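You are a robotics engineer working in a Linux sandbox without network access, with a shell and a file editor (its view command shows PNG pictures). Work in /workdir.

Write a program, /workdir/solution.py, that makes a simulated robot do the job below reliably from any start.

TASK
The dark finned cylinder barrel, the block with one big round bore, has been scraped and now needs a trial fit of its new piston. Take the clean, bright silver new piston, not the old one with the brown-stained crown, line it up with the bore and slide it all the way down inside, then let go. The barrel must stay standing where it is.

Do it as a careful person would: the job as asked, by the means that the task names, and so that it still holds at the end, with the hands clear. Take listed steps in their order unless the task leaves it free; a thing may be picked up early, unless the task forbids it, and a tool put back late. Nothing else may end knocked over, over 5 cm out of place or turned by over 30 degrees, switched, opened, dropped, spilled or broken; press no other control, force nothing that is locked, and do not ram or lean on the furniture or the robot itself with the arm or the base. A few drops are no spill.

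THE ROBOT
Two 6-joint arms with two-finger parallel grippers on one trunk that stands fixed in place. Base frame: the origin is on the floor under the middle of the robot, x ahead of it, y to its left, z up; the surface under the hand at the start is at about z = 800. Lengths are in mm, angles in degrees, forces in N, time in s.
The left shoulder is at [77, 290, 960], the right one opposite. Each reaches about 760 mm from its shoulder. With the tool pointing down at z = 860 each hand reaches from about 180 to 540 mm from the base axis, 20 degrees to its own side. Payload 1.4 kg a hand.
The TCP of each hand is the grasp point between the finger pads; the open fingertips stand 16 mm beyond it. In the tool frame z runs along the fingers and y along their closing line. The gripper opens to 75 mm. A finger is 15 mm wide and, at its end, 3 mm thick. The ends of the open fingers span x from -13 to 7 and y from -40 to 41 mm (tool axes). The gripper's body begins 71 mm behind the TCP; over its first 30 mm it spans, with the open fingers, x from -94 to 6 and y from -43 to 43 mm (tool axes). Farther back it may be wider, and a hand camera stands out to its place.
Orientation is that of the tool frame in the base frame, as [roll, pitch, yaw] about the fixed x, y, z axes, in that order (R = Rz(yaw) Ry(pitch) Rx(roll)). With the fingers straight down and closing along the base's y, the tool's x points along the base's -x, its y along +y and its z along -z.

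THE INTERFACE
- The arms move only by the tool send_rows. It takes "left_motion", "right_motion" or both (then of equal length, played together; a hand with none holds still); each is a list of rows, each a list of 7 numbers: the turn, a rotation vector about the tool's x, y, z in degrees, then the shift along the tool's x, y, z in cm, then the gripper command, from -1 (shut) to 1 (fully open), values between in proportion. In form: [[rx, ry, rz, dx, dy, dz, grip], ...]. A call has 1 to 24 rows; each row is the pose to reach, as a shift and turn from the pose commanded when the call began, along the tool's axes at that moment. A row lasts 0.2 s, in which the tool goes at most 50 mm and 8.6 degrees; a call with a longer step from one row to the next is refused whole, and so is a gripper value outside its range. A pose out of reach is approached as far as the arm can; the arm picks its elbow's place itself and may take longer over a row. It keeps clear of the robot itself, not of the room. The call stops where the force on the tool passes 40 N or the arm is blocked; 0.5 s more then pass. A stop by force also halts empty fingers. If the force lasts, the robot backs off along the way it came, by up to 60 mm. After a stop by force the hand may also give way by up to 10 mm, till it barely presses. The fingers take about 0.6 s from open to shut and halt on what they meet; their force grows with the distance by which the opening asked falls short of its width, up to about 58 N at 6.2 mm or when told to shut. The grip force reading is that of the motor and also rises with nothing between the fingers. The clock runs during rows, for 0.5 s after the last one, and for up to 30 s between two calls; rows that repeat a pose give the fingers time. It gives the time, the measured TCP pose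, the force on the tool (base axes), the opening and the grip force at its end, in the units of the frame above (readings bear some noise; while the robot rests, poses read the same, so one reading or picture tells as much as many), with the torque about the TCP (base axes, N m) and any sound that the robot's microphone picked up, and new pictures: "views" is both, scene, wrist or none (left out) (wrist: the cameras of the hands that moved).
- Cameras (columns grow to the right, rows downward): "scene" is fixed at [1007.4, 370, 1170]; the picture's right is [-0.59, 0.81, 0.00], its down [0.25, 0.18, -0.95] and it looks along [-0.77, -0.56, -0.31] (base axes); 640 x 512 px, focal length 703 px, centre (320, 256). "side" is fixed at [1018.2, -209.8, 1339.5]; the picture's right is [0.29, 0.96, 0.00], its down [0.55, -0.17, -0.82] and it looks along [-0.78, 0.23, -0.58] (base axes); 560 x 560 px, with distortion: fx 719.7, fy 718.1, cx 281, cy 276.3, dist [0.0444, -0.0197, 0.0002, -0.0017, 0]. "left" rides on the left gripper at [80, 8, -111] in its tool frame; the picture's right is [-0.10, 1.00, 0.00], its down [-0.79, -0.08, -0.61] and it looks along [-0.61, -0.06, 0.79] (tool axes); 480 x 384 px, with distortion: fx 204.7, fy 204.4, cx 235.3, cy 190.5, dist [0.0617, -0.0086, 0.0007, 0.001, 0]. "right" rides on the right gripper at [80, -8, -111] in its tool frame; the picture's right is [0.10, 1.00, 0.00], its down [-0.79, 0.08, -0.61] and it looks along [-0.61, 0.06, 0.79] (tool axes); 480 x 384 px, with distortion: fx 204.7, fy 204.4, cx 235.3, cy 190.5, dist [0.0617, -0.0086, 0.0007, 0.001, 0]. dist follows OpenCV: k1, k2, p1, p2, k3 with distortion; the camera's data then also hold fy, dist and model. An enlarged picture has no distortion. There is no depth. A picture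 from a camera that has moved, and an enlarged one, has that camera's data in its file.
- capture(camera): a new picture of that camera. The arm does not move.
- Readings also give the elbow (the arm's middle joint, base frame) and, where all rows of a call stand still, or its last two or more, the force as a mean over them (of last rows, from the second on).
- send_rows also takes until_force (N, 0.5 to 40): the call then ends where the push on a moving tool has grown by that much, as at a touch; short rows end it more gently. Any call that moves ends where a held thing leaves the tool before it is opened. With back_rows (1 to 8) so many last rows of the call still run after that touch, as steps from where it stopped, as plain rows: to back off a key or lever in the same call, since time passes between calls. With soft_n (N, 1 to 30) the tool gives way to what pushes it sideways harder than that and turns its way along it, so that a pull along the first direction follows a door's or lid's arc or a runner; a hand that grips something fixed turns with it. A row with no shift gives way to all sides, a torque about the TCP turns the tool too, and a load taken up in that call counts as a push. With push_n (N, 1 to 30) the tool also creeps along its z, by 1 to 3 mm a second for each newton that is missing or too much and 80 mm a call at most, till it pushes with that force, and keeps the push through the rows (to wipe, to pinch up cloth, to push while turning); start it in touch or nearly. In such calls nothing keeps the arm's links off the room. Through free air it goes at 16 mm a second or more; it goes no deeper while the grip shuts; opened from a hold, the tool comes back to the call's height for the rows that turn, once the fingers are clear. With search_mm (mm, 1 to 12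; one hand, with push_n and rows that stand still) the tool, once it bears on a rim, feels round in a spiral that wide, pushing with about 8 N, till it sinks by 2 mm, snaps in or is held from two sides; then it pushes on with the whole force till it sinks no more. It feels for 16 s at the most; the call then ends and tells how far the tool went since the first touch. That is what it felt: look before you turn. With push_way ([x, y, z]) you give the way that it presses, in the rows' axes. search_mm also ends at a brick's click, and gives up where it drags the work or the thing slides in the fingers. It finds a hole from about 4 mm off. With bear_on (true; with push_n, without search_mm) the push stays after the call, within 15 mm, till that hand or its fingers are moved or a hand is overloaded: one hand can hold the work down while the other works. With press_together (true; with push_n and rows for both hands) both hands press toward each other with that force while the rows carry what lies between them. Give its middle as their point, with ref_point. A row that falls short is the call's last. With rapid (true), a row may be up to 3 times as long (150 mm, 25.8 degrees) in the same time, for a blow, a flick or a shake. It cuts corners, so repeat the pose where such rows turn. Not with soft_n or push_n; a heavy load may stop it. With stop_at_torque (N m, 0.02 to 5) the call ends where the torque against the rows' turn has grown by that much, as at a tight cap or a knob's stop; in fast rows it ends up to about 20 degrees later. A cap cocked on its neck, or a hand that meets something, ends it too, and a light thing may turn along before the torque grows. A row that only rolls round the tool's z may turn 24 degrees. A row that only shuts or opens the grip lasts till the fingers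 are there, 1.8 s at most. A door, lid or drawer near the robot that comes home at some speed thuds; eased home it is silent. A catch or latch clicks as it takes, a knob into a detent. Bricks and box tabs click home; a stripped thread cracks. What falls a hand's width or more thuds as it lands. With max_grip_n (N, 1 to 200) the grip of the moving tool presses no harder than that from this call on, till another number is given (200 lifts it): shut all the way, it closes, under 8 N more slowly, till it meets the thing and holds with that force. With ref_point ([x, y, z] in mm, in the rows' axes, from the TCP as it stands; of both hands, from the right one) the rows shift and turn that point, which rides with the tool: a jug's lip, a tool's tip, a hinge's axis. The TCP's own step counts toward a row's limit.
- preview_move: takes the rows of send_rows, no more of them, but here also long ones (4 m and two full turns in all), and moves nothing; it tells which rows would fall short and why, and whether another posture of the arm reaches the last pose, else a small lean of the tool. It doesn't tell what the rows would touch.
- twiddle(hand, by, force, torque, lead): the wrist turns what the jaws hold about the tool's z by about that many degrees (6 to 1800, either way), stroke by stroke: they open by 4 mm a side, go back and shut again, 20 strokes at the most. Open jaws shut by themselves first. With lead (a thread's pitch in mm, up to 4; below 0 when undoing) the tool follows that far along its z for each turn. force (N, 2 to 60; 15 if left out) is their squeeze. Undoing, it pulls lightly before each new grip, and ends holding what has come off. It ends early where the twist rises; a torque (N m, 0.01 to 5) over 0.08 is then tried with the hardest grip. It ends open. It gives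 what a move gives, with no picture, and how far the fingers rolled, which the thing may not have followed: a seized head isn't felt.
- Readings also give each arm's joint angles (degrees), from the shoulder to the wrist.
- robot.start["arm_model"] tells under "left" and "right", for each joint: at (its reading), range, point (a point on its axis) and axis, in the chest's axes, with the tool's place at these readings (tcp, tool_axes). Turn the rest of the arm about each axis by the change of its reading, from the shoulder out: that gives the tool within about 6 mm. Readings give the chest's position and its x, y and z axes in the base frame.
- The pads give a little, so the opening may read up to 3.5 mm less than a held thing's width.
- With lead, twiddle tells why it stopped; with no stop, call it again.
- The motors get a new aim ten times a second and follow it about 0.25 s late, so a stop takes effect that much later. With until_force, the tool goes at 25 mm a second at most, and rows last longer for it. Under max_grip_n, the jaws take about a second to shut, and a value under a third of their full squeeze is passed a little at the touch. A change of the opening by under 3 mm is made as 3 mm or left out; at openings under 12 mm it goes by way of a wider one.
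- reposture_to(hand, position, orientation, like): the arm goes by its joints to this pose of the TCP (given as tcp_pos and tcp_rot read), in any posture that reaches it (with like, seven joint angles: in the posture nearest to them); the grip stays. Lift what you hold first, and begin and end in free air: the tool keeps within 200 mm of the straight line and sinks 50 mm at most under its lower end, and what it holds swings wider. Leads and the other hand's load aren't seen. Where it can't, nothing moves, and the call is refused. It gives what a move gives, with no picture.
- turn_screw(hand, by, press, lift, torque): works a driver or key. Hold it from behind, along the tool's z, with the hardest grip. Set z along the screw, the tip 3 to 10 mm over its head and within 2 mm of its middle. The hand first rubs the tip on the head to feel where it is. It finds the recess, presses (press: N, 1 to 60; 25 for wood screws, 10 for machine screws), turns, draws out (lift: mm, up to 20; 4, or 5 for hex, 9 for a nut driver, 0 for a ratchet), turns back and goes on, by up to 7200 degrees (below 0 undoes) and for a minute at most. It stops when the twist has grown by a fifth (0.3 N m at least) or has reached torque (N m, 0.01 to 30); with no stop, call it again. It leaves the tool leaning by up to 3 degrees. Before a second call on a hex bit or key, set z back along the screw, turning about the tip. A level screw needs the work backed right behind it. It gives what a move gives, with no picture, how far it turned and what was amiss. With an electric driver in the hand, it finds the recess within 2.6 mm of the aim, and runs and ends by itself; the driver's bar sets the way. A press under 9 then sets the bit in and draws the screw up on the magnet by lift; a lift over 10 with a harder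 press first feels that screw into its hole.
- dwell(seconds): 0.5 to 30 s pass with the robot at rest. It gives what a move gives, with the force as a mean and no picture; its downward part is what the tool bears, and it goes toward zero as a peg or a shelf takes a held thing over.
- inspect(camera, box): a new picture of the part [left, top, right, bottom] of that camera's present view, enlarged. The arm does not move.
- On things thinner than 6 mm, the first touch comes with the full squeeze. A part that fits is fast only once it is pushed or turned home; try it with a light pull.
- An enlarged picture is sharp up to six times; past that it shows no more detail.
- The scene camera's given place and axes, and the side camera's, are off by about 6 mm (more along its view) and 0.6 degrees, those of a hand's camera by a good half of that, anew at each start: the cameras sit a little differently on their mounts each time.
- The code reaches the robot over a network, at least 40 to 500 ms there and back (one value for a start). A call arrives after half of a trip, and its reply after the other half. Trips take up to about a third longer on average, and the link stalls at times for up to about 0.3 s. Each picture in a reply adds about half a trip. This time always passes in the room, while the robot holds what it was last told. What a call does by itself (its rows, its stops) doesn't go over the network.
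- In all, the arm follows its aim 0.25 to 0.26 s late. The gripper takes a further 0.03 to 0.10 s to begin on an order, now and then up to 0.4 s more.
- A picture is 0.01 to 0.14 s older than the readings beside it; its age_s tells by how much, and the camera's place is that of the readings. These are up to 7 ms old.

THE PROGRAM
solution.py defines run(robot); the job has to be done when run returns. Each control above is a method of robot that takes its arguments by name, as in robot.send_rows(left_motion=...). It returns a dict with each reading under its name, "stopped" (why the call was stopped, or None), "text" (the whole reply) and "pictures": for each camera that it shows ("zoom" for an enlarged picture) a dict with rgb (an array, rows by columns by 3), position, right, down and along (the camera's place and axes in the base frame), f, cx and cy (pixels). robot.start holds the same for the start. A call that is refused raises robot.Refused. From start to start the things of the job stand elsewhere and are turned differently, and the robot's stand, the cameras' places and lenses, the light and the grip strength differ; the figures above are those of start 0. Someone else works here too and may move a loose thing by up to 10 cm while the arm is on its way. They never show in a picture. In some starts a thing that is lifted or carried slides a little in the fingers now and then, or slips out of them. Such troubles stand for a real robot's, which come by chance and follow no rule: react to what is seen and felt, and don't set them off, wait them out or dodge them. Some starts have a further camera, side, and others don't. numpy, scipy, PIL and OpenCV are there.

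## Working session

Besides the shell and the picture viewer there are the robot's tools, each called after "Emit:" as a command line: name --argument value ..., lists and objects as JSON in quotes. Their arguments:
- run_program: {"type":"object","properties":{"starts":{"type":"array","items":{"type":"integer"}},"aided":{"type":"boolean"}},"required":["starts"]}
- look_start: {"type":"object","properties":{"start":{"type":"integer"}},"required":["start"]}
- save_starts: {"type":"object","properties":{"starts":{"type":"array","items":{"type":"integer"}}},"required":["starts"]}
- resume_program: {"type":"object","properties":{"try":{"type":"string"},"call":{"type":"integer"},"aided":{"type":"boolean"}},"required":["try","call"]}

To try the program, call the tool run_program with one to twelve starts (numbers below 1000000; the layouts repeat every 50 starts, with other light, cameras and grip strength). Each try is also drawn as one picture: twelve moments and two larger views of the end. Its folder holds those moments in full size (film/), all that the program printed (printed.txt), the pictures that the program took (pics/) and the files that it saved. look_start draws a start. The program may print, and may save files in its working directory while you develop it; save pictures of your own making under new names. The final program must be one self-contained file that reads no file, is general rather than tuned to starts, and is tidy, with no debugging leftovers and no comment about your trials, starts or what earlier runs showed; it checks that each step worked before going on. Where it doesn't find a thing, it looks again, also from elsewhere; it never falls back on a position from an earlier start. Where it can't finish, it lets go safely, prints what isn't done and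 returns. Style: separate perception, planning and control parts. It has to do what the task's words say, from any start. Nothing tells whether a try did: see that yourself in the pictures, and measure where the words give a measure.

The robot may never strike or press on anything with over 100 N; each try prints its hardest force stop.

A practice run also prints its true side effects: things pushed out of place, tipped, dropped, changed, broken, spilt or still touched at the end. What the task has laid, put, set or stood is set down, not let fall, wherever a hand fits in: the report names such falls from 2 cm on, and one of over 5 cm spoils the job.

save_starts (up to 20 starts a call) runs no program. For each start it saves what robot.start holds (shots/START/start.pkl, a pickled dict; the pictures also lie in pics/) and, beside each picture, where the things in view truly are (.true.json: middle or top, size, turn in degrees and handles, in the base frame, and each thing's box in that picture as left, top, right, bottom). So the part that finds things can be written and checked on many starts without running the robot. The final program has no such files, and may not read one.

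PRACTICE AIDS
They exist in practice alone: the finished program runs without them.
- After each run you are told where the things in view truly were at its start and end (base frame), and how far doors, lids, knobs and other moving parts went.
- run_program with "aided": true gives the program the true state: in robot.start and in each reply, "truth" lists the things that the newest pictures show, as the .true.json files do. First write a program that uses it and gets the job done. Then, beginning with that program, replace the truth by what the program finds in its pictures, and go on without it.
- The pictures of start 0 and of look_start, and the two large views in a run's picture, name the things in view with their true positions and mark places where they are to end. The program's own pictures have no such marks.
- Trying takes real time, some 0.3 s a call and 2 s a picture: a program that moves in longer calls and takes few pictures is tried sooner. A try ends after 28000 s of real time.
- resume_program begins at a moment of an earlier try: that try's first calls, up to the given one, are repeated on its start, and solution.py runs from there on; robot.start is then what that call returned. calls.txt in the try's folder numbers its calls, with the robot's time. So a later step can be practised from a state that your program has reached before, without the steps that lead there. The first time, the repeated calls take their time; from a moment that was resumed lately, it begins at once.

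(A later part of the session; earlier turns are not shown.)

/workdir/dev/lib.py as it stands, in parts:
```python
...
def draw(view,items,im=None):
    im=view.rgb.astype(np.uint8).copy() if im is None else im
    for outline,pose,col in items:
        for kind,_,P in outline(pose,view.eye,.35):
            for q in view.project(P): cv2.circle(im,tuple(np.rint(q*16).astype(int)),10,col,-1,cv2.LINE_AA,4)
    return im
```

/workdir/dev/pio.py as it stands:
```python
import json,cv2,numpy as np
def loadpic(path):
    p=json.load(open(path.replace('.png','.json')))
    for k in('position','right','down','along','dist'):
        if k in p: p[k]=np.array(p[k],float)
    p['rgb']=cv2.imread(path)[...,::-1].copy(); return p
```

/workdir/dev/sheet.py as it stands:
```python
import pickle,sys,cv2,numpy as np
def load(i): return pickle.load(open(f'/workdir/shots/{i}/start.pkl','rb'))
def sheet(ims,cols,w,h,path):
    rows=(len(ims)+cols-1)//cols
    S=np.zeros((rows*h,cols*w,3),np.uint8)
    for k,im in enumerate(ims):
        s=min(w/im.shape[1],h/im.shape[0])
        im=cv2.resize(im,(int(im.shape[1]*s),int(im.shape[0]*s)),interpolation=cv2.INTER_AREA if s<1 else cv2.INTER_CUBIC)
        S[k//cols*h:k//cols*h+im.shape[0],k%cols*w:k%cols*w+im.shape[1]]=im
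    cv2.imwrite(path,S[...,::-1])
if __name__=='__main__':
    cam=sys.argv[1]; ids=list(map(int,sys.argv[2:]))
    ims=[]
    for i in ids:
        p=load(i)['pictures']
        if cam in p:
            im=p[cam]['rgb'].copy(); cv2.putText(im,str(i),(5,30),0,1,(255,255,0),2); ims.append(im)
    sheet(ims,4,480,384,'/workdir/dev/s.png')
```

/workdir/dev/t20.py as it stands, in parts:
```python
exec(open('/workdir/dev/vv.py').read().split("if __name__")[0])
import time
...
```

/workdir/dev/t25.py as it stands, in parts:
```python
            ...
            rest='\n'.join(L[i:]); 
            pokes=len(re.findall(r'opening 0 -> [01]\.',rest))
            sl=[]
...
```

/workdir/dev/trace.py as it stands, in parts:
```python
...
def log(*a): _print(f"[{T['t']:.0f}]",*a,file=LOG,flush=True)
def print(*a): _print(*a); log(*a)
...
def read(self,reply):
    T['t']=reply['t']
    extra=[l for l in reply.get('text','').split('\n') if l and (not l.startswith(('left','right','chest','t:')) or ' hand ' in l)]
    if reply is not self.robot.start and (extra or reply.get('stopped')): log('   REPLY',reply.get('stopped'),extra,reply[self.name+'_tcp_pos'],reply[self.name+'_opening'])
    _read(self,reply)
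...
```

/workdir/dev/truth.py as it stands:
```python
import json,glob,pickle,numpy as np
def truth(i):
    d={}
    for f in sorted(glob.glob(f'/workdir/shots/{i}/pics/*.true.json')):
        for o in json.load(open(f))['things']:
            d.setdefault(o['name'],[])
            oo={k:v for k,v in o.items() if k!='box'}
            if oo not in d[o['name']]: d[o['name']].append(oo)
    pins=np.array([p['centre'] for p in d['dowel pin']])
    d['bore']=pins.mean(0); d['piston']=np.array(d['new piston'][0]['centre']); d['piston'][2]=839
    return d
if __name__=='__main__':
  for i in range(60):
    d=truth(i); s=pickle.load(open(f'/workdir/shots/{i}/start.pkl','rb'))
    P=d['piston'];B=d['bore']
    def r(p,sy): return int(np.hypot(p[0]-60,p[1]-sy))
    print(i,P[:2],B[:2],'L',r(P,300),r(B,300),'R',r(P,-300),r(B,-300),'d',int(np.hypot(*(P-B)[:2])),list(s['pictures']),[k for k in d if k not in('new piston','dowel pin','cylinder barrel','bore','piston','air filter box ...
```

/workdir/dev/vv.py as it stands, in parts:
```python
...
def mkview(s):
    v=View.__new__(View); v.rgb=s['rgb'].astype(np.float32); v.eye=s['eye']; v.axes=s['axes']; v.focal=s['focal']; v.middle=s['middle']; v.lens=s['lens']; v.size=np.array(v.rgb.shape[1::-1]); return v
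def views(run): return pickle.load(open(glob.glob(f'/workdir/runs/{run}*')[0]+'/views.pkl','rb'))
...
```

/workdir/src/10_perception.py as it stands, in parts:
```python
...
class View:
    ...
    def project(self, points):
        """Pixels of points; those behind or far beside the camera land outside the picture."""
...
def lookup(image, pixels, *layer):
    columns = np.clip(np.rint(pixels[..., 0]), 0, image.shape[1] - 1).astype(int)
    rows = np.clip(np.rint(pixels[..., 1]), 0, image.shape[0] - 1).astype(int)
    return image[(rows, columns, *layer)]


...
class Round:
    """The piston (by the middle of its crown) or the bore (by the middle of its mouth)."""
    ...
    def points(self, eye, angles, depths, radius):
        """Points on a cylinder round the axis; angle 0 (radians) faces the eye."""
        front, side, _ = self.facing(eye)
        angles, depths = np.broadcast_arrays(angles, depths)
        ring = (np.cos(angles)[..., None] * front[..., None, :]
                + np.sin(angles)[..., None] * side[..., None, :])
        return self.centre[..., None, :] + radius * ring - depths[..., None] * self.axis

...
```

```bash
cd /workdir && cat dev/lib.py | head -40; ls shots/5/pics; head -c 700 shots/5/pics/*side.true.json
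```

```text
import sys,glob,time
sys.path.insert(0,'/workdir/dev')
exec(''.join(open(f).read() for f in sorted(glob.glob('/workdir/src/[012]*.py'))))
from pio import loadpic
from sheet import sheet,load
from truth import truth
def draw(view,items,im=None):
    im=view.rgb.astype(np.uint8).copy() if im is None else im
    for outline,pose,col in items:
        for kind,_,P in outline(pose,view.eye,.35):
            for q in view.project(P): cv2.circle(im,tuple(np.rint(q*16).astype(int)),10,col,-1,cv2.LINE_AA,4)
    return im
000_left.json
000_left.png
000_left.true.json
000_right.json
000_right.png
000_right.true.json
000_scene.json
000_scene.png
000_scene.true.json
000_side.json
000_side.png
000_side.true.json
{"time_s": 0.0, "things": [{"name": "new piston", "centre": [716.0, -42.0, 820.0], "size": [49.0, 49.0, 40.0], "yaw": -90.0, "tilt": 0, "foot_top_z": [800.0, 839.0], "box": [375, 444, 431, 511]}, {"name": "cylinder bore", "top": [528.0, 100.0, 800.0], "size": [50.0, 50.0], "yaw": 92.0}, {"name": "dowel pin", "centre": [519.0, 135.0, 888.0], "size": [8.0, 8.0, 14.0], "yaw": 62.0, "tilt": 0, "foot_top_z": [881.0, 895.0], "box": [404, 256, 411, 265]}, {"name": "dowel pin", "centre": [537.0, 65.0, 888.0], "size": [8.0, 8.0, 14.0], "yaw": 62.0, "tilt": 0, "foot_top_z": [881.0, 895.0], "box": [370, 283, 377, 292]}, {"name": "cylinder barrel", "centre": [520.0, 106.0, 844.0], "size": [108.0, 111.0,
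```

```bash
cd /workdir && python3 - <<'EOF'
import glob,json,numpy as np
r=lambda p:np.minimum(np.hypot(p[...,0]-77,p[...,1]-290),np.hypot(p[...,0]-77,p[...,1]+290))
P={}
for k in range(50):
    for f in glob.glob(f'shots/{k}/pics/*.true.json'):
        for x in json.load(open(f))['things']:
            if x['name']=='new piston': P[k]=np.array(x['centre'][:2])
print(len(P),sorted([(int(r(p)),k) for k,p in P.items()])[-14:])
rng=np.random.default_rng(0)
A=np.array(list(P.values()))[:,None]
a=rng.uniform(0,2*np.pi,(len(A),4000)); d=rng.uniform(50,100,a.shape)
Q=A+np.stack([np.cos(a),np.sin(a)],-1)*d[...,None]
for lim in (715,725,735,745,755,765,775): print(lim,(r(Q)>lim).mean()*0.25*100,'%')
EOF
```

```text
50 [(554, 0), (566, 4), (575, 19), (582, 28), (583, 46), (594, 38), (597, 39), (600, 42), (631, 31), (652, 26), (679, 24), (684, 25), (685, 5), (705, 33)]
715 0.7474999999999999 %
725 0.61075 %
735 0.46924999999999994 %
745 0.321 %
755 0.19637499999999997 %
765 0.1015 %
775 0.038625 %
```

```bash
cd /workdir && for s in 138 133 126 124; do echo == $s; grep "MOVE\|opening\|Setback\|PLAN\|follow\|REPLY" runs/077_start$s/log.txt | cut -c1-170; done
```

```text
== 138
[0] PLAN Plan(hand='right', tilt=48, azimuth=np.float64(19.695161324792597), cost=np.float64(3.5120641600147207), relay=None, shortfall=1.5) [632.7  -95.05 838.  ] [454.4
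[17] Setback: the piston is not where it was seen.
[26] PLAN Plan(hand='right', tilt=60, azimuth=np.float64(22.9860457433715), cost=np.float64(32.52445210988657), relay=None, shortfall=1.5) [703.08 -27.26 838.  ] [454.09 
[59] opening 0 -> 49.5 at [707.2  -35.3  833.93]
[80] MOVE to [-3.  0. 30.] t3.0 F0.0 w0 -> [-3.9  1.3 32.7] [ 2.9 -0.2] bend 85
[86] MOVE to [-3.  0. 17.] t3.0 F0.0 w0 -> [-3.  -1.4 18.1] [2.7 0.1] bend 87
[86]   follow#22 [469.8 126.4 888.1] [ 0. -0.] q0.75 moved [-1.3  1.4  0.1]
[92] MOVE to [-3.  0.  9.] t3.0 F0.0 w0 -> [-1.7 -0.5  8.1] [2.6 0.1] bend 88
[92]   follow#25 [470.2 125.9 888.1] [0. 0.] q0.70 moved [ 0.4 -0.5 -0. ]
[98] MOVE to [-3.  0.  8.] t3.0 F0.0 w0 -> [-5.8  0.6  5.8] [ 3.8 -0.2] bend 87
[98]   follow#28 [470.3 125.6 888.5] [0. 0.] q0.65 moved [ 0.1 -0.3  0.4]
[104] MOVE to [-3.  0.  8.] t3.0 F0.0 w0 -> [-0.6 -0.5  7.1] [ 2.8 -0.1] bend 88
[104]   follow#31 [470.5 125.6 888.2] [-0.  0.] q0.73 moved [ 0.1  0.  -0.3]
[110] MOVE to [-3.  0.  8.] t3.0 F0.0 w0 -> [-1.8  0.1  7.4] [3.  0.1] bend 87
[110]   follow#34 [470.1 125.8 888.4] [0. 0.] q0.69 moved [-0.3  0.2  0.2]
[116] MOVE to [-3.  0.  0.] t3.2 F0.9 w0 -> [-4.5 -0.9 -1.5] [3.4 0.1] bend 89
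[120] MOVE to [2.5 0.  0. ] t2.3 F1.3 w4 -> [-0.8 -0.2 -1. ] [3.1 0.2] bend 88
[124] MOVE to [2.5 0.  0. ] t2.3 F1.5 w4 -> [-1.3  0.5 -2.1] [ 2.9 -0.3] bend 88
[128] MOVE to [2.5 0.  0. ] t2.3 F1.7 w4 -> [-0.5 -1.2 -1.8] [ 2.8 -0.3] bend 88
[132] MOVE to [2.5 0.  0. ] t2.3 F1.9 w4 -> [-0.9  1.  -3.9] [ 2.7 -0.2] bend 89
[135] MOVE to [-0.9  1.  -5.9] t0.0 F0.5 w0 -> [-0.4 -0.2 -6.2] [-0.4 -0. ] bend 94
[137] MOVE to [-0.4 -0.2 -8.2] t0.0 F0.5 w0 -> [-0.3 -0.4 -6.3] [-0.4 -0. ] bend 94
[141] MOVE to [-0.3 -0.4 -8.3] t0.0 F0.7 w2 -> [-1.3 -0.6 -7.8] [-0.3 -0. ] bend 94
[145] MOVE to [-1.3 -0.6 -9.8] t0.0 F0.7 w2 -> [-1.7 -0.6 -9.3] [-0.8 -0.1] bend 95
[149] MOVE to [ -1.7  -0.6 -11.3] t0.0 F0.7 w2 -> [ -2.6  -1.  -11.2] [-0.5 -0. ] bend 95
[153] MOVE to [ -2.6  -1.  -13.2] t0.0 F0.7 w2 -> [ -2.9  -1.9 -11.6] [-0.6 -0. ] bend 96
[157] MOVE to [ -2.9  -1.9 -13.6] t0.0 F0.8 w2 -> [ -3.2  -2.  -12. ] [-0.7  0.1] bend 96
[161] MOVE to [ -3.2  -2.  -14. ] t0.0 F0.9 w3 -> [ -4.9  -1.9 -14.8] [0.5 0.1] bend 95
[164] opening 57.0 -> 57.5 at [461.3  113.5  915.62]
[176] opening 75.0 -> 75.0 at [ 247.5  -420.6  1000.65]
== 133
[0] PLAN Plan(hand='left', tilt=62, azimuth=np.float64(-24.50100414676499), cost=np.float64(75.51299735876036), relay=None, shortfall=1.5) [717.56   0.48 838.  ] [604.49 
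[22] Setback: the piston is not where it was seen.
[31] PLAN Plan(hand='left', tilt=54, azimuth=np.float64(-19.04050226630572), cost=np.float64(81.09665155795724), relay=None, shortfall=1.5) [691.02  82.37 838.  ] [604.44
[73] opening 0 -> 49.1 at [684.6   80.   837.79]
[90] MOVE to [-3.  0. 30.] t3.0 F0.0 w0 -> [-4.2  0.  32. ] [2.8 0.2] bend 89
[96] MOVE to [-3.  0. 17.] t3.0 F0.0 w0 -> [-2.9 -0.4 14.4] [ 3.2 -0.2] bend 91
[96]   follow#23 [606.2 178.9 888.4] [-0.  0.] q0.80 moved [-0.3  0.1  0.4]
[100] MOVE to [-3.  0.  9.] t3.0 F0.0 w0 -> [-3.7  0.8  7.5] [3.2 0. ] bend 91
[100]   follow#26 [606.5 179.6 888.2] [-0.  0.] q0.75 moved [ 0.3  0.7 -0.1]
[106] MOVE to [-3.  0.  0.] t3.2 F0.9 w0 -> [-5.3  0.6 -0.9] [ 3.7 -0.1] bend 93
[109] MOVE to [2.5 0.  0. ] t2.3 F1.3 w4 -> [-0.9 -1.1 -3.3] [2.9 0.3] bend 93
[112] MOVE to [-0.9 -1.1 -5.3] t0.0 F0.5 w0 -> [-1.6 -1.5 -7.1] [-0.1  0. ] bend 98
[114] MOVE to [-1.6 -1.5 -9.1] t0.0 F0.5 w0 -> [-1.3 -1.4 -8.6] [-0.2  0.1] bend 99
[117] MOVE to [ -1.3  -1.4 -10.6] t0.0 F0.5 w0 -> [-1.6 -1.1 -9.7] [-0.2  0. ] bend 99
[119] MOVE to [ -1.6  -1.1 -11.7] t0.0 F0.5 w0 -> [ -1.3  -0.7 -10.6] [0. 0.] bend 99
[123] MOVE to [ -1.3  -0.7 -12.6] t0.0 F0.7 w2 -> [ -1.6  -0.3 -12.4] [-0.7 -0.1] bend 100
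[127] MOVE to [ -1.6  -0.3 -14.4] t0.0 F0.7 w2 -> [ -1.8  -0.5 -14.5] [-0.6 -0.1] bend 100
[130] opening 57.0 -> 57.2 at [597.9  180.6  911.86]
[140] opening 75.0 -> 75.0 at [ 251.9   421.7  1008.33]
== 126
[0] PLAN Plan(hand='right', tilt=60, azimuth=np.float64(32.700775648351794), cost=np.float64(66.15475604539587), relay=None, shortfall=1.5) [693.76 -60.5  838.  ] [640.21
[31] opening 0 -> 49.3 at [674.3  -48.   836.84]
[49] MOVE to [-3.  0. 30.] t3.0 F0.0 w0 -> [-2.9 -0.3 27.7] [3.4 0.2] bend 52
[52] MOVE to [-3.  0. 17.] t3.0 F0.0 w0 -> [-3.8  1.  22.5] [ 2.5 -0. ] bend 52
[52]   follow#14 [627.   61.7 887.8] [ 0. -0.] q0.78 moved [ 0.7 -1.  -0.2]
[58] MOVE to [-3.  0.  9.] t3.0 F0.0 w0 -> [-3.2 -0.2 13.2] [2.5 0.1] bend 54
[58]   follow#17 [627.   61.9 887.4] [ 0. -0.] q0.75 moved [-0.1  0.2 -0.5]
[63] MOVE to [-3.  0.  0.] t3.2 F0.9 w0 -> [-3.7 -0.8 -1.3] [ 3.4 -0. ] bend 55
[67] MOVE to [2.5 0.  0. ] t2.3 F1.3 w4 -> [ 0.  -0.8 -4.6] [3.3 0.1] bend 54
[70] MOVE to [ 0.  -0.8 -6.6] t0.0 F0.5 w0 -> [-0.7  0.  -9.4] [0.4 0. ] bend 62
[72] MOVE to [ -0.7   0.  -11.4] t0.0 F0.5 w0 -> [ -0.4  -0.3 -10.7] [0.3 0. ] bend 62
[75] MOVE to [ -0.4  -0.3 -12.7] t0.0 F0.5 w0 -> [ -0.7  -0.5 -12.4] [0.3 0. ] bend 63
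[77] MOVE to [ -0.7  -0.5 -14.4] t0.0 F0.5 w0 -> [ -0.4  -0.3 -15.7] [ 0.1 -0. ] bend 64
[81] opening 57.0 -> 56.8 at [619.3   57.6  908.81]
[89] opening 0 -> 0.0 at [ 539.3     7.8  1053.38]
[98] MOVE to [10.  0. 36.] t0.0 F0.0 w0 -> [10.6 -0.7 36. ] [-0.4  0.1] bend 40
[102] MOVE to [10.  0. 28.] t0.0 F0.3 w0 -> [ 9.7 -0.  27.8] [ 0.2 -0.2] bend 42
[106] MOVE to [10.   0.  19.8] t0.0 F0.3 w0 -> [ 8.1  0.7 14.8] [ 0.7 -0.1] bend 44
[110] MOVE to [10.   0.   6.8] t0.0 F0.3 w0 -> [9.3 0.3 4.5] [ 0.7 -0.2] bend 46
[114] MOVE to [10.   0.  -3.5] t0.0 F0.3 w0 -> [ 8.7 -0.6 -8.4] [ 0.7 -0.1] bend 49
[117] MOVE to [ 10.    0.  -16.4] t0.0 F0.3 w0 -> [ 10.1   0.2 -13.2] [0.1 0. ] bend 50
[121] MOVE to [ 10.    0.  -21.2] t0.0 F0.3 w0 -> [ 11.2  -0.9 -21.5] [-0.3  0.1] bend 52
[125] MOVE to [ 10.    0.  -29.5] t0.0 F0.3 w0 -> [ 12.5  -1.5 -22.8] [-0.8  0.1] bend 52
[129] MOVE to [ 10.    0.  -30.8] t0.0 F1.1 w0 -> [ 13.5  -1.8 -23. ] [-1.3  0.1] bend 53
[133] MOVE to [ 10.   0. -31.] t0.0 F1.9 w0 -> [ 15.   -2.  -24.4] [-1.3  0.1] bend 52
[137] MOVE to [10.  0. 30.] t0.0 F0.0 w0 -> [10.3  0.6 30.1] [-0.2 -0. ] bend 42
[143] opening 0 -> 0.0 at [ 543.4     7.9  1059.14]
[152] MOVE to [ 4. 11. 36.] t0.0 F0.0 w0 -> [ 5.  10.6 43. ] [-0.6 -0.1] bend 44
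[156] MOVE to [ 4. 11. 35.] t0.0 F0.3 w0 -> [ 1.7 11.6 27.1] [0.9 0.1] bend 46
[160] MOVE to [ 4.  11.  19.1] t0.0 F0.3 w0 -> [ 1.8 10.7 10.4] [0.9 0.2] bend 49
[164] MOVE to [ 4.  11.   2.4] t0.0 F0.3 w0 -> [ 2.7 10.7 -1.9] [0.6 0.1] bend 52
[168] MOVE to [ 4.  11.  -9.9] t0.0 F0.3 w0 -> [  3.6  10.  -13.1] [0.4 0. ] bend 54
[172] MOVE to [  4.   11.  -21.1] t0.0 F0.3 w0 -> [  6.4   9.3 -17.7] [-0.7  0.2] bend 55
[176] MOVE to [  4.   11.  -25.7] t0.0 F0.3 w0 -> [  9.2   8.5 -19.4] [-2.   0.3] bend 56
[179] MOVE to [  4.   11.  -27.4] t0.0 F1.1 w0 -> [  9.2   7.6 -20.3] [-1.7  0.1] bend 56
[183] MOVE to [  4.   11.  -28.3] t0.0 F1.9 w0 -> [  9.3   6.9 -21.2] [-1.6  0.1] bend 56
[187] MOVE to [ 4. 11. 30.] t0.0 F0.0 w0 -> [ 4.3 11.5 27.1] [ 0.1 -0. ] bend 46
[193] opening 0 -> 0.0 at [ 540.7     7.6  1062.62]
[202] MOVE to [  4. -11.  36.] t0.0 F0.0 w0 -> [  3.5 -10.8  44.8] [-0.8 -0. ] bend 46
[206] MOVE to [  4.  -11.   36.8] t0.0 F0.3 w0 -> [  1.5 -11.1  27.9] [0.9 0. ] bend 46
[210] MOVE to [  4.  -11.   19.9] t0.0 F0.3 w0 -> [  3.2 -12.   18. ] [0.3 0.2] bend 50
[214] MOVE to [  4. -11.  10.] t0.0 F0.3 w0 -> [  2.4 -10.9   3.8] [0.7 0.1] bend 52
[218] MOVE to [  4.  -11.   -4.2] t0.0 F0.3 w0 -> [  1.8 -11.3 -10.6] [0.7 0. ] bend 54
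[222] MOVE to [  4.  -11.  -18.6] t0.0 F0.3 w0 -> [  6.2  -9.7 -15.7] [-0.7  0. ] bend 56
[226] MOVE to [  4.  -11.  -23.7] t0.0 F0.3 w0 -> [  7.8 -10.2 -17.1] [-1.3  0. ] bend 56
[230] MOVE to [  4.  -11.  -25.1] t0.0 F1.1 w0 -> [  7.6  -9.  -17.7] [-1.4  0.1] bend 57
[233] MOVE to [  4.  -11.  -25.7] t0.0 F1.9 w0 -> [  8.9  -9.1 -19.4] [-1.5 -0. ] bend 56
[237] MOVE to [  4. -11.  30.] t0.0 F0.0 w0 -> [  3.4 -11.8  28.7] [0.2 0.2] bend 47
[243] opening 0 -> 0.0 at [ 542.5     6.4  1048.25]
[252] MOVE to [-3.  0. 36.] t0.0 F0.0 w0 -> [-3.1  0.9 38.5] [-0.1  0. ] bend 51
[256] MOVE to [-3.   0.  30.5] t0.0 F0.3 w0 -> [-4.1  0.8 30.7] [ 0.2 -0. ] bend 52
[260] MOVE to [-3.   0.  22.7] t0.0 F0.3 w0 -> [-4.1  0.  21.4] [0.3 0.1] bend 54
[264] MOVE to [-3.   0.  13.4] t0.0 F0.3 w0 -> [-5.   0.3  9.7] [0.6 0.2] bend 56
[268] MOVE to [-3.   0.   1.7] t0.0 F0.3 w0 -> [-4.8  0.4 -1.8] [ 0.5 -0. ] bend 58
[272] MOVE to [-3.   0.  -9.8] t0.0 F0.3 w0 -> [-4.1  1.5 -9.7] [0.2 0.1] bend 59
[276] MOVE to [ -3.    0.  -17.7] t0.0 F0.3 w0 -> [ -2.3   0.5 -13.6] [-0.5 -0. ] bend 60
[280] MOVE to [ -3.    0.  -21.6] t0.0 F0.3 w0 -> [ -2.1   0.8 -14.6] [-0.7 -0.1] bend 61
[284] MOVE to [ -3.    0.  -22.6] t0.0 F1.1 w0 -> [ -1.2   1.9 -16. ] [-0.9 -0.1] bend 61
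[287] MOVE to [ -3.   0. -24.] t0.0 F1.9 w0 -> [  0.4   2.1 -16.7] [-1.2 -0.1] bend 61
[291] MOVE to [-3.  0. 30.] t0.0 F0.0 w0 -> [-3.3  1.  28.7] [0.1 0.1] bend 53
[297] opening 0 -> 0.0 at [ 542.      8.2  1026.51]
[306] MOVE to [14.  0. 36.] t0.0 F0.0 w0 -> [13.9  1.  43. ] [-0.8 -0.2] bend 38
[310] MOVE to [14.  0. 35.] t0.0 F0.3 w0 -> [10.6 -1.7 16. ] [1.9 0.2] bend 39
[314] MOVE to [14.  0.  8.] t0.0 F0.3 w0 -> [12.8 -1.3  0.6] [0.9 0.2] bend 45
[318] MOVE to [14.   0.  -7.4] t0.0 F0.3 w0 -> [ 13.4   0.5 -12.5] [0.5 0.1] bend 48
[322] MOVE to [ 14.    0.  -20.5] t0.0 F0.3 w0 -> [ 16.   -1.2 -24.2] [-0.1  0.2] bend 50
[325] MOVE to [ 14.    0.  -32.2] t0.0 F0.3 w0 -> [ 17.9  -1.2 -25.3] [-1.2  0.3] bend 52
[329] MOVE to [ 14.    0.  -33.3] t0.0 F1.1 w0 -> [ 18.1  -1.1 -25.5] [-1.2  0.3] bend 52
[333] MOVE to [ 14.    0.  -33.5] t0.0 F1.9 w0 -> [ 17.6  -1.8 -26.6] [-1.   0.3] bend 51
[337] MOVE to [14.  0. 30.] t0.0 F0.0 w0 -> [15.1 -0.4 30.2] [-0.2 -0. ] bend 39
[348] opening 75.0 -> 74.8 at [ 248.8  -422.6  1017.79]
== 124
[0] PLAN Plan(hand='right', tilt=60, azimuth=np.float64(19.377372890048818), cost=np.float64(94.84273405520841), relay=array([480.,   0., 800.]), shortfall=1.5) [736.09 -
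[33] opening 0 -> 48.9 at [710.4  -66.2  833.92]
[51] MOVE to [ 0.  0. 25.] t0.0 F0.0 w0 -> [ 0.4  1.  31.2] [-0.5  0. ] bend 121
[55] MOVE to [ 0.  0. 10.] t0.0 F0.0 w0 -> [-1.3  0.7  8.6] [ 0.1 -0.3] bend 122
[57] MOVE to [0. 0. 3.] t0.0 F0.3 w0 -> [-0.9 -0.1  1. ] [ 0.3 -0.1] bend 122
[59] MOVE to [-0. -0. -2.] t0.0 F0.3 w0 -> [ 0.3 -1.1 -1.2] [0.  0.1] bend 122
[62] MOVE to [-0.  -0.  -4.2] t0.0 F0.3 w0 -> [ 2.3 -0.7 -0.9] [-0.8  0.1] bend 122
[63] opening 75.0 -> 74.8 at [474.7   -4.2  834.82]
[78] PLAN Plan(hand='left', tilt=56, azimuth=np.float64(-33.7601345304834), cost=np.float64(12.881795258353833), relay=None, shortfall=1.5) [500.9    5.12 838.  ] [654.06
[102] opening 0 -> 47.8 at [490.1  -13.5  837.25]
[120] MOVE to [-3.  0. 30.] t3.0 F0.0 w0 -> [-3.8  0.9 37.9] [ 2.5 -0.1] bend 50
[123] MOVE to [-3.  0. 17.] t3.0 F0.0 w0 -> [-3.9 -0.3 10.4] [3.6 0. ] bend 55
[123]   follow#27 [656.   60.4 888.3] [-0. -0.] q0.72 moved [-0.   1.1  0.3]
[127] MOVE to [-3.  0.  9.] t3.0 F0.0 w0 -> [-3.8  0.4  5.8] [ 3.4 -0.1] bend 56
[127]   follow#29 [656.3  60.4 888.3] [-0. -0.] q0.69 moved [ 0.4 -0.   0.1]
[130] MOVE to [-3.  0.  0.] t3.2 F0.9 w0 -> [-5.   0.3 -0.6] [3.6 0. ] bend 58
[133] MOVE to [2.5 0.  0. ] t2.3 F1.3 w4 -> [-0.3 -1.  -2.1] [2.9 0.4] bend 57
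[137] MOVE to [2.5 0.  0. ] t2.3 F1.5 w4 -> [-0.6 -0.2 -3.3] [3. 0.] bend 57
[140] MOVE to [-0.6 -0.2 -5.3] t0.0 F0.5 w0 -> [ 0.3  0.1 -7. ] [0.  0.1] bend 65
[142] MOVE to [ 0.3  0.1 -9. ] t0.0 F0.5 w0 -> [ 0.4  0.4 -7.7] [-0.1  0.1] bend 65
[146] MOVE to [ 0.4  0.4 -9.7] t0.0 F0.7 w2 -> [ -0.3  -0.1 -11.9] [-0.3  0.1] bend 66
[150] MOVE to [ -0.3  -0.1 -13.9] t0.0 F0.7 w2 -> [ 0.2  0.3 -8.5] [-0.7 -0. ] bend 67
[153] MOVE to [  0.2   0.3 -10.5] t0.0 F0.8 w2 -> [-0.2 -1.  -9.2] [-0.1  0.2] bend 65
[157] MOVE to [ -0.2  -1.  -11.2] t0.0 F0.9 w3 -> [ -2.2  -0.6 -20.3] [ 1.1 -0. ] bend 65
[161] opening 57.0 -> 57.5 at [653.8   65.8  905.06]
[172] opening 75.0 -> 74.5 at [ 250.5   420.3  1009.85]
```

```bash
cd /workdir && grep -v MOVE runs/077_start126/log.txt | sed -n '/opening 57/,$p' | cut -c1-170; cat dev/vv.py
```

```text
[81] opening 57.0 -> 56.8 at [619.3   57.6  908.81]
[81]   reach short 0.0 off [  0.    0.  -76.2] bend 64 0.00s
[83]   TRAVEL miss 9.5 [4.3 2.3 8.2] bend 47
[86]   TRAVEL miss 1.7 [-1.6  0.3 -0.6] bend 38
[86]   bore#18 [625.8  64.9 884.1] [ 0.4 -0.3] q0.65 moved [-1.1  3.  -3.2] 0.0s
[86]   lean [-1.4  2.6  1.4] sag -11.9
[86] mouth clear False [79.33 24.67] 117.333336
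[89] opening 0 -> 0.0 at [ 539.3     7.8  1053.38]
[89]   reach short 20.0 off [-70.8 -45.4  68.4] bend 38 0.07s
[91]   TRAVEL miss 3.7 [-0.8 -1.   3.5] bend 41
[91]   bore#19 [628.6  60.6 890.2] [-0.4  0.3] q0.70 moved [ 1.7 -3.5  2.2] 0.0s
[91]   lean [-1.7  2.8  1.8] sag -14.0
[91] mouth clear False [49.67 23.33] 104.333336
[137]   reach short 20.0 off [ 17.   10.6 -53.2] bend 42 0.07s
[139]   TRAVEL miss 11.1 [ -0.   -0.4 -11.1] bend 41
[142]   TRAVEL miss 10.6 [ 2.2  0.7 10.3] bend 36
[142]   bore#20 [625.   66.1 886.7] [ 0.3 -0.3] q0.64 moved [-1.9  4.2 -0.7] 0.0s
[142]   lean [-1.4  2.7  1.5] sag -12.9
[142] mouth clear False [94.67 26.67] 126.0
[143] opening 0 -> 0.0 at [ 543.4     7.9  1059.14]
[143]   reach short 20.0 off [-65.7 -46.6  74.1] bend 36 0.10s
[146]   TRAVEL miss 10.0 [-4.7 -3.3  8.1] bend 42
[146]   bore#21 [627.2  63.  889.3] [-0.3  0.2] q0.69 moved [ 1.4 -2.4  1.3] 0.0s
[146]   lean [-1.6  2.8  1.8] sag -14.1
[146] mouth clear False [55.67 25.  ] 108.0
[187]   reach short 13.0 off [ 11.2   6.7 -56.1] bend 46 0.05s
[189]   TRAVEL miss 12.1 [  1.2   0.6 -12. ] bend 38
[192]   TRAVEL miss 13.2 [-0.5  0.4 13.2] bend 34
[192]   bore#22 [626.2  64.4 886. ] [ 0.3 -0.3] q0.64 moved [-0.7  2.5 -1.3] 0.0s
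[192]   lean [-1.4  2.7  1.5] sag -12.4
[192] mouth clear False [97.   26.67] 126.666664
[193] opening 0 -> 0.0 at [ 540.7     7.6  1062.62]
[193]   reach short 20.0 off [-69.6 -45.2  77.6] bend 34 0.06s
[196]   TRAVEL miss 7.5 [-3.3 -1.   6.6] bend 42
[196]   bore#23 [628.3  60.4 889.3] [-0.3  0.3] q0.69 moved [ 1.2 -3.2  1.3] 0.0s
[196]   lean [-1.6  2.8  1.9] sag -13.6
[196] mouth clear False [55.33 25.  ] 108.666664
[237]   reach short 10.0 off [  8.3   5.6 -54.6] bend 47 0.04s
[239]   TRAVEL miss 5.8 [ 1.6  1.5 -5.4] bend 38
[242]   TRAVEL miss 1.7 [ 1.3 -0.9 -0.7] bend 38
[242]   bore#24 [624.6  67.  886.9] [ 0.2 -0.3] q0.64 moved [-2.4  5.1 -0.5] 0.0s
[242]   lean [-1.4  2.7  1.6] sag -12.5
[242] mouth clear False [81.   26.33] 119.0
[243] opening 0 -> 0.0 at [ 542.5     6.4  1048.25]
[243]   reach short 16.0 off [-69.3 -51.2  63.3] bend 38 0.10s
[246]   TRAVEL miss 13.9 [-3.3 -4.5 12.8] bend 39
[246]   bore#25 [626.6  63.6 889.6] [-0.2  0.3] q0.67 moved [ 1.4 -2.6  1.6] 0.0s
[246]   lean [-1.6  2.8  1.9] sag -14.1
[246] mouth clear False [62.33 25.  ] 110.666664
[291]   reach short 3.0 off [  2.5   1.7 -54.6] bend 53 0.02s
[293]   TRAVEL miss 15.1 [ 1.2  0.3 15. ] bend 39
[296]   TRAVEL miss 23.4 [  0.8   1.  -23.4] bend 40
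[296]   bore#26 [625.7  65.3 886. ] [ 0.3 -0.3] q0.67 moved [-1.3  3.4 -1.4] 0.0s
[296]   lean [-1.3  2.7  1.6] sag -12.2
[296] mouth clear False [70.   29.67] 123.0
[297] opening 0 -> 0.0 at [ 542.      8.2  1026.51]
[297]   reach short 20.0 off [-67.5 -45.5  41.5] bend 40 0.06s
[300]   TRAVEL miss 16.3 [-2.8 -3.1 15.7] bend 40
[300]   bore#27 [627.6  61.6 890.1] [-0.3  0.3] q0.67 moved [ 1.3 -2.9  2.1] 0.0s
[300]   lean [-1.5  2.8  1.9] sag -14.2
[300] mouth clear False [59.33 23.  ] 104.666664
[337]   reach short 20.0 off [ 16.8  10.8 -53.2] bend 39 0.08s
[339]   TRAVEL miss 14.5 [  1.1   1.3 -14.4] bend 40
[342]   TRAVEL miss 6.6 [1.4 0.8 6.4] bend 35
[342]   bore#28 [625.2  66.2 886.4] [ 0.3 -0.2] q0.82 moved [-1.8  4.3 -0.9] 0.0s
[342]   lean [-1.3  2.7  1.7] sag -12.8
[342] mouth clear True [14.67 22.  ] 118.0
[347]   TRAVEL miss 8.4 [-1.4 -3.3  7.6] bend 110
[348] opening 75.0 -> 74.8 at [ 248.8  -422.6  1017.79]
[348] Done: the new piston is down in the bore, and the hands are clear.
# vv.py run tagprefix [cols]: overlay saved fits
exec(open('/workdir/dev/lib.py').read())
import pickle
def mkview(s):
    v=View.__new__(View); v.rgb=s['rgb'].astype(np.float32); v.eye=s['eye']; v.axes=s['axes']; v.focal=s['focal']; v.middle=s['middle']; v.lens=s['lens']; v.size=np.array(v.rgb.shape[1::-1]); return v
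def views(run): return pickle.load(open(glob.glob(f'/workdir/runs/{run}*')[0]+'/views.pkl','rb'))
if __name__=='__main__':
    ims=[]
    for k,s in enumerate(views(sys.argv[1])):
        if not any(s['tag'].startswith(t) for t in sys.argv[2].split(',')): continue
        v=mkview(s); items=[]
        if s.get('piston') is not None: items.append((piston_outline,Round(*s['piston']),(255,0,0)))
        if s.get('bore') is not None: items.append((bore_outline,Round(*s['bore']),(0,255,0)))
        im=draw(v,items); cv2.putText(im,f"{k} {s['tag']}",(5,18),0,.6,(255,255,0),1); ims.append(im)
        print(k,s['tag'],v.eye.round(1),[(n,s[n][0].round(1),np.degrees(s[n][1][:2]).round(1),round(s[n][2],2)) for n in('piston','bore') if s.get(n) is not None])
    if len(sys.argv)>4: ims=ims[slice(*map(int,sys.argv[4].split(':')))]
    sheet(ims[:12],int(sys.argv[3]) if len(sys.argv)>3 else 3,480,384,'/workdir/dev/s.png')
```

```bash
cd /workdir && python3 dev/vv.py 077_start126 bore 3 -11:100 >/dev/null
```

```text
(no output)
```

View /workdir/dev/s.png

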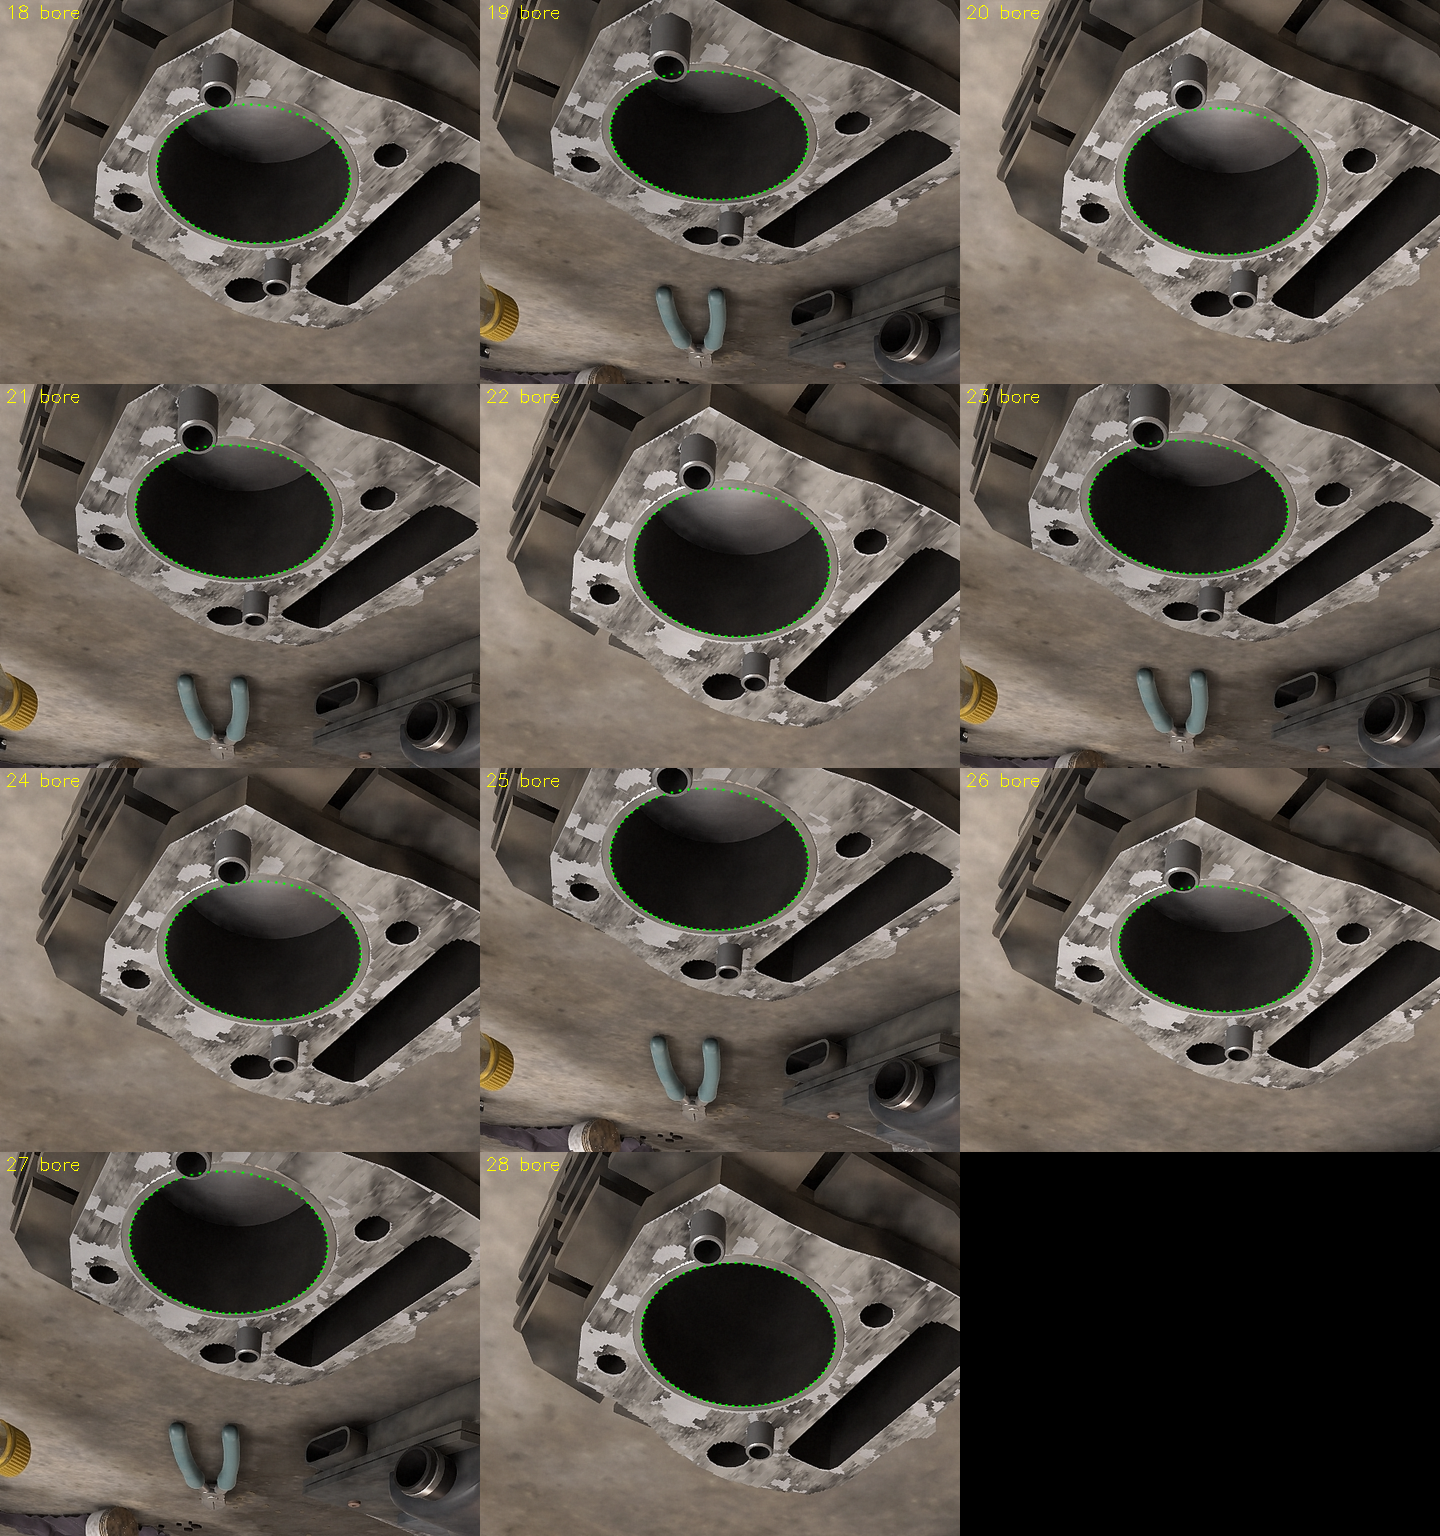

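```bash
cd /workdir && cat > dev/t26.py <<'EOF'
exec(open('/workdir/dev/vv.py').read().split("if __name__")[0])
import re
ims=[]
for f in sorted(glob.glob('/workdir/runs/0*/log.txt')):
    L=open(f).read()
    m=re.search(r'bore#(\d+)[^\n]*\n(?:[^\n]*lean[^\n]*\n)?[^\n]*mouth clear False',L)
    if not m or 'opening 57' not in L: continue
    run=f.split('/')[-2]
    try: s=views(run)[int(m.group(1))]
    except Exception as e: print(run,e); continue
    v=mkview(s); b=Round(*s['bore'])
    d=np.arange(-25,48,1.); g=v.rgb.mean(2)
    prof=np.median(lookup(g,v.project(np.array([b.points(v.eye,np.pi+np.linspace(-.3,.3,9),x,24.) for x in d]))),axis=1)
    k=np.argmax(np.diff(np.log(prof+5))*(d[:-1]>1))
    pre=L[:L.index('opening 57')].split('\n'); last=[l for l in pre if 'MOVE' in l][-1]
    print(run,'depth',d[k],'pokes',len(re.findall(r'opening 0 -> [01]\.',L)),'Done' in L,last[last.index('->'):])
    im=draw(v,[(bore_outline,b,(0,255,0))]); cv2.putText(im,run,(5,18),0,.6,(255,255,0),1); ims.append(im)
sheet(ims[-12:],4,360,288,'/workdir/dev/s.png')
EOF
python3 dev/t26.py
```

```text
045_start3 depth 19.0 pokes 1 True -> [ -1.2  -0.1 -14.8] [-0.2  0.1] bend 115
046_start30 depth 19.0 pokes 3 True -> [ -2.9  -0.6 -15.2] [-0.2 -0. ] bend 85
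062_start31 depth 30.0 pokes 1 True -> [  0.2  -1.  -14.4] [-0.1  0.1] bend 120
067_start55 depth 30.0 pokes 1 True -> [ -0.3  -0.6 -14.4] [-0.2 -0.1] bend 86
067_start75 depth 19.0 pokes 1 True -> [ -1.1   0.1 -15.7] [ 0.1 -0.1] bend 88
077_start126 depth 24.0 pokes 5 True -> [ -0.4  -0.3 -15.7] [ 0.1 -0. ] bend 64
077_start139 depth 30.0 pokes 2 True -> [ -0.   -1.  -15.7] [0.  0.1] bend 126
```

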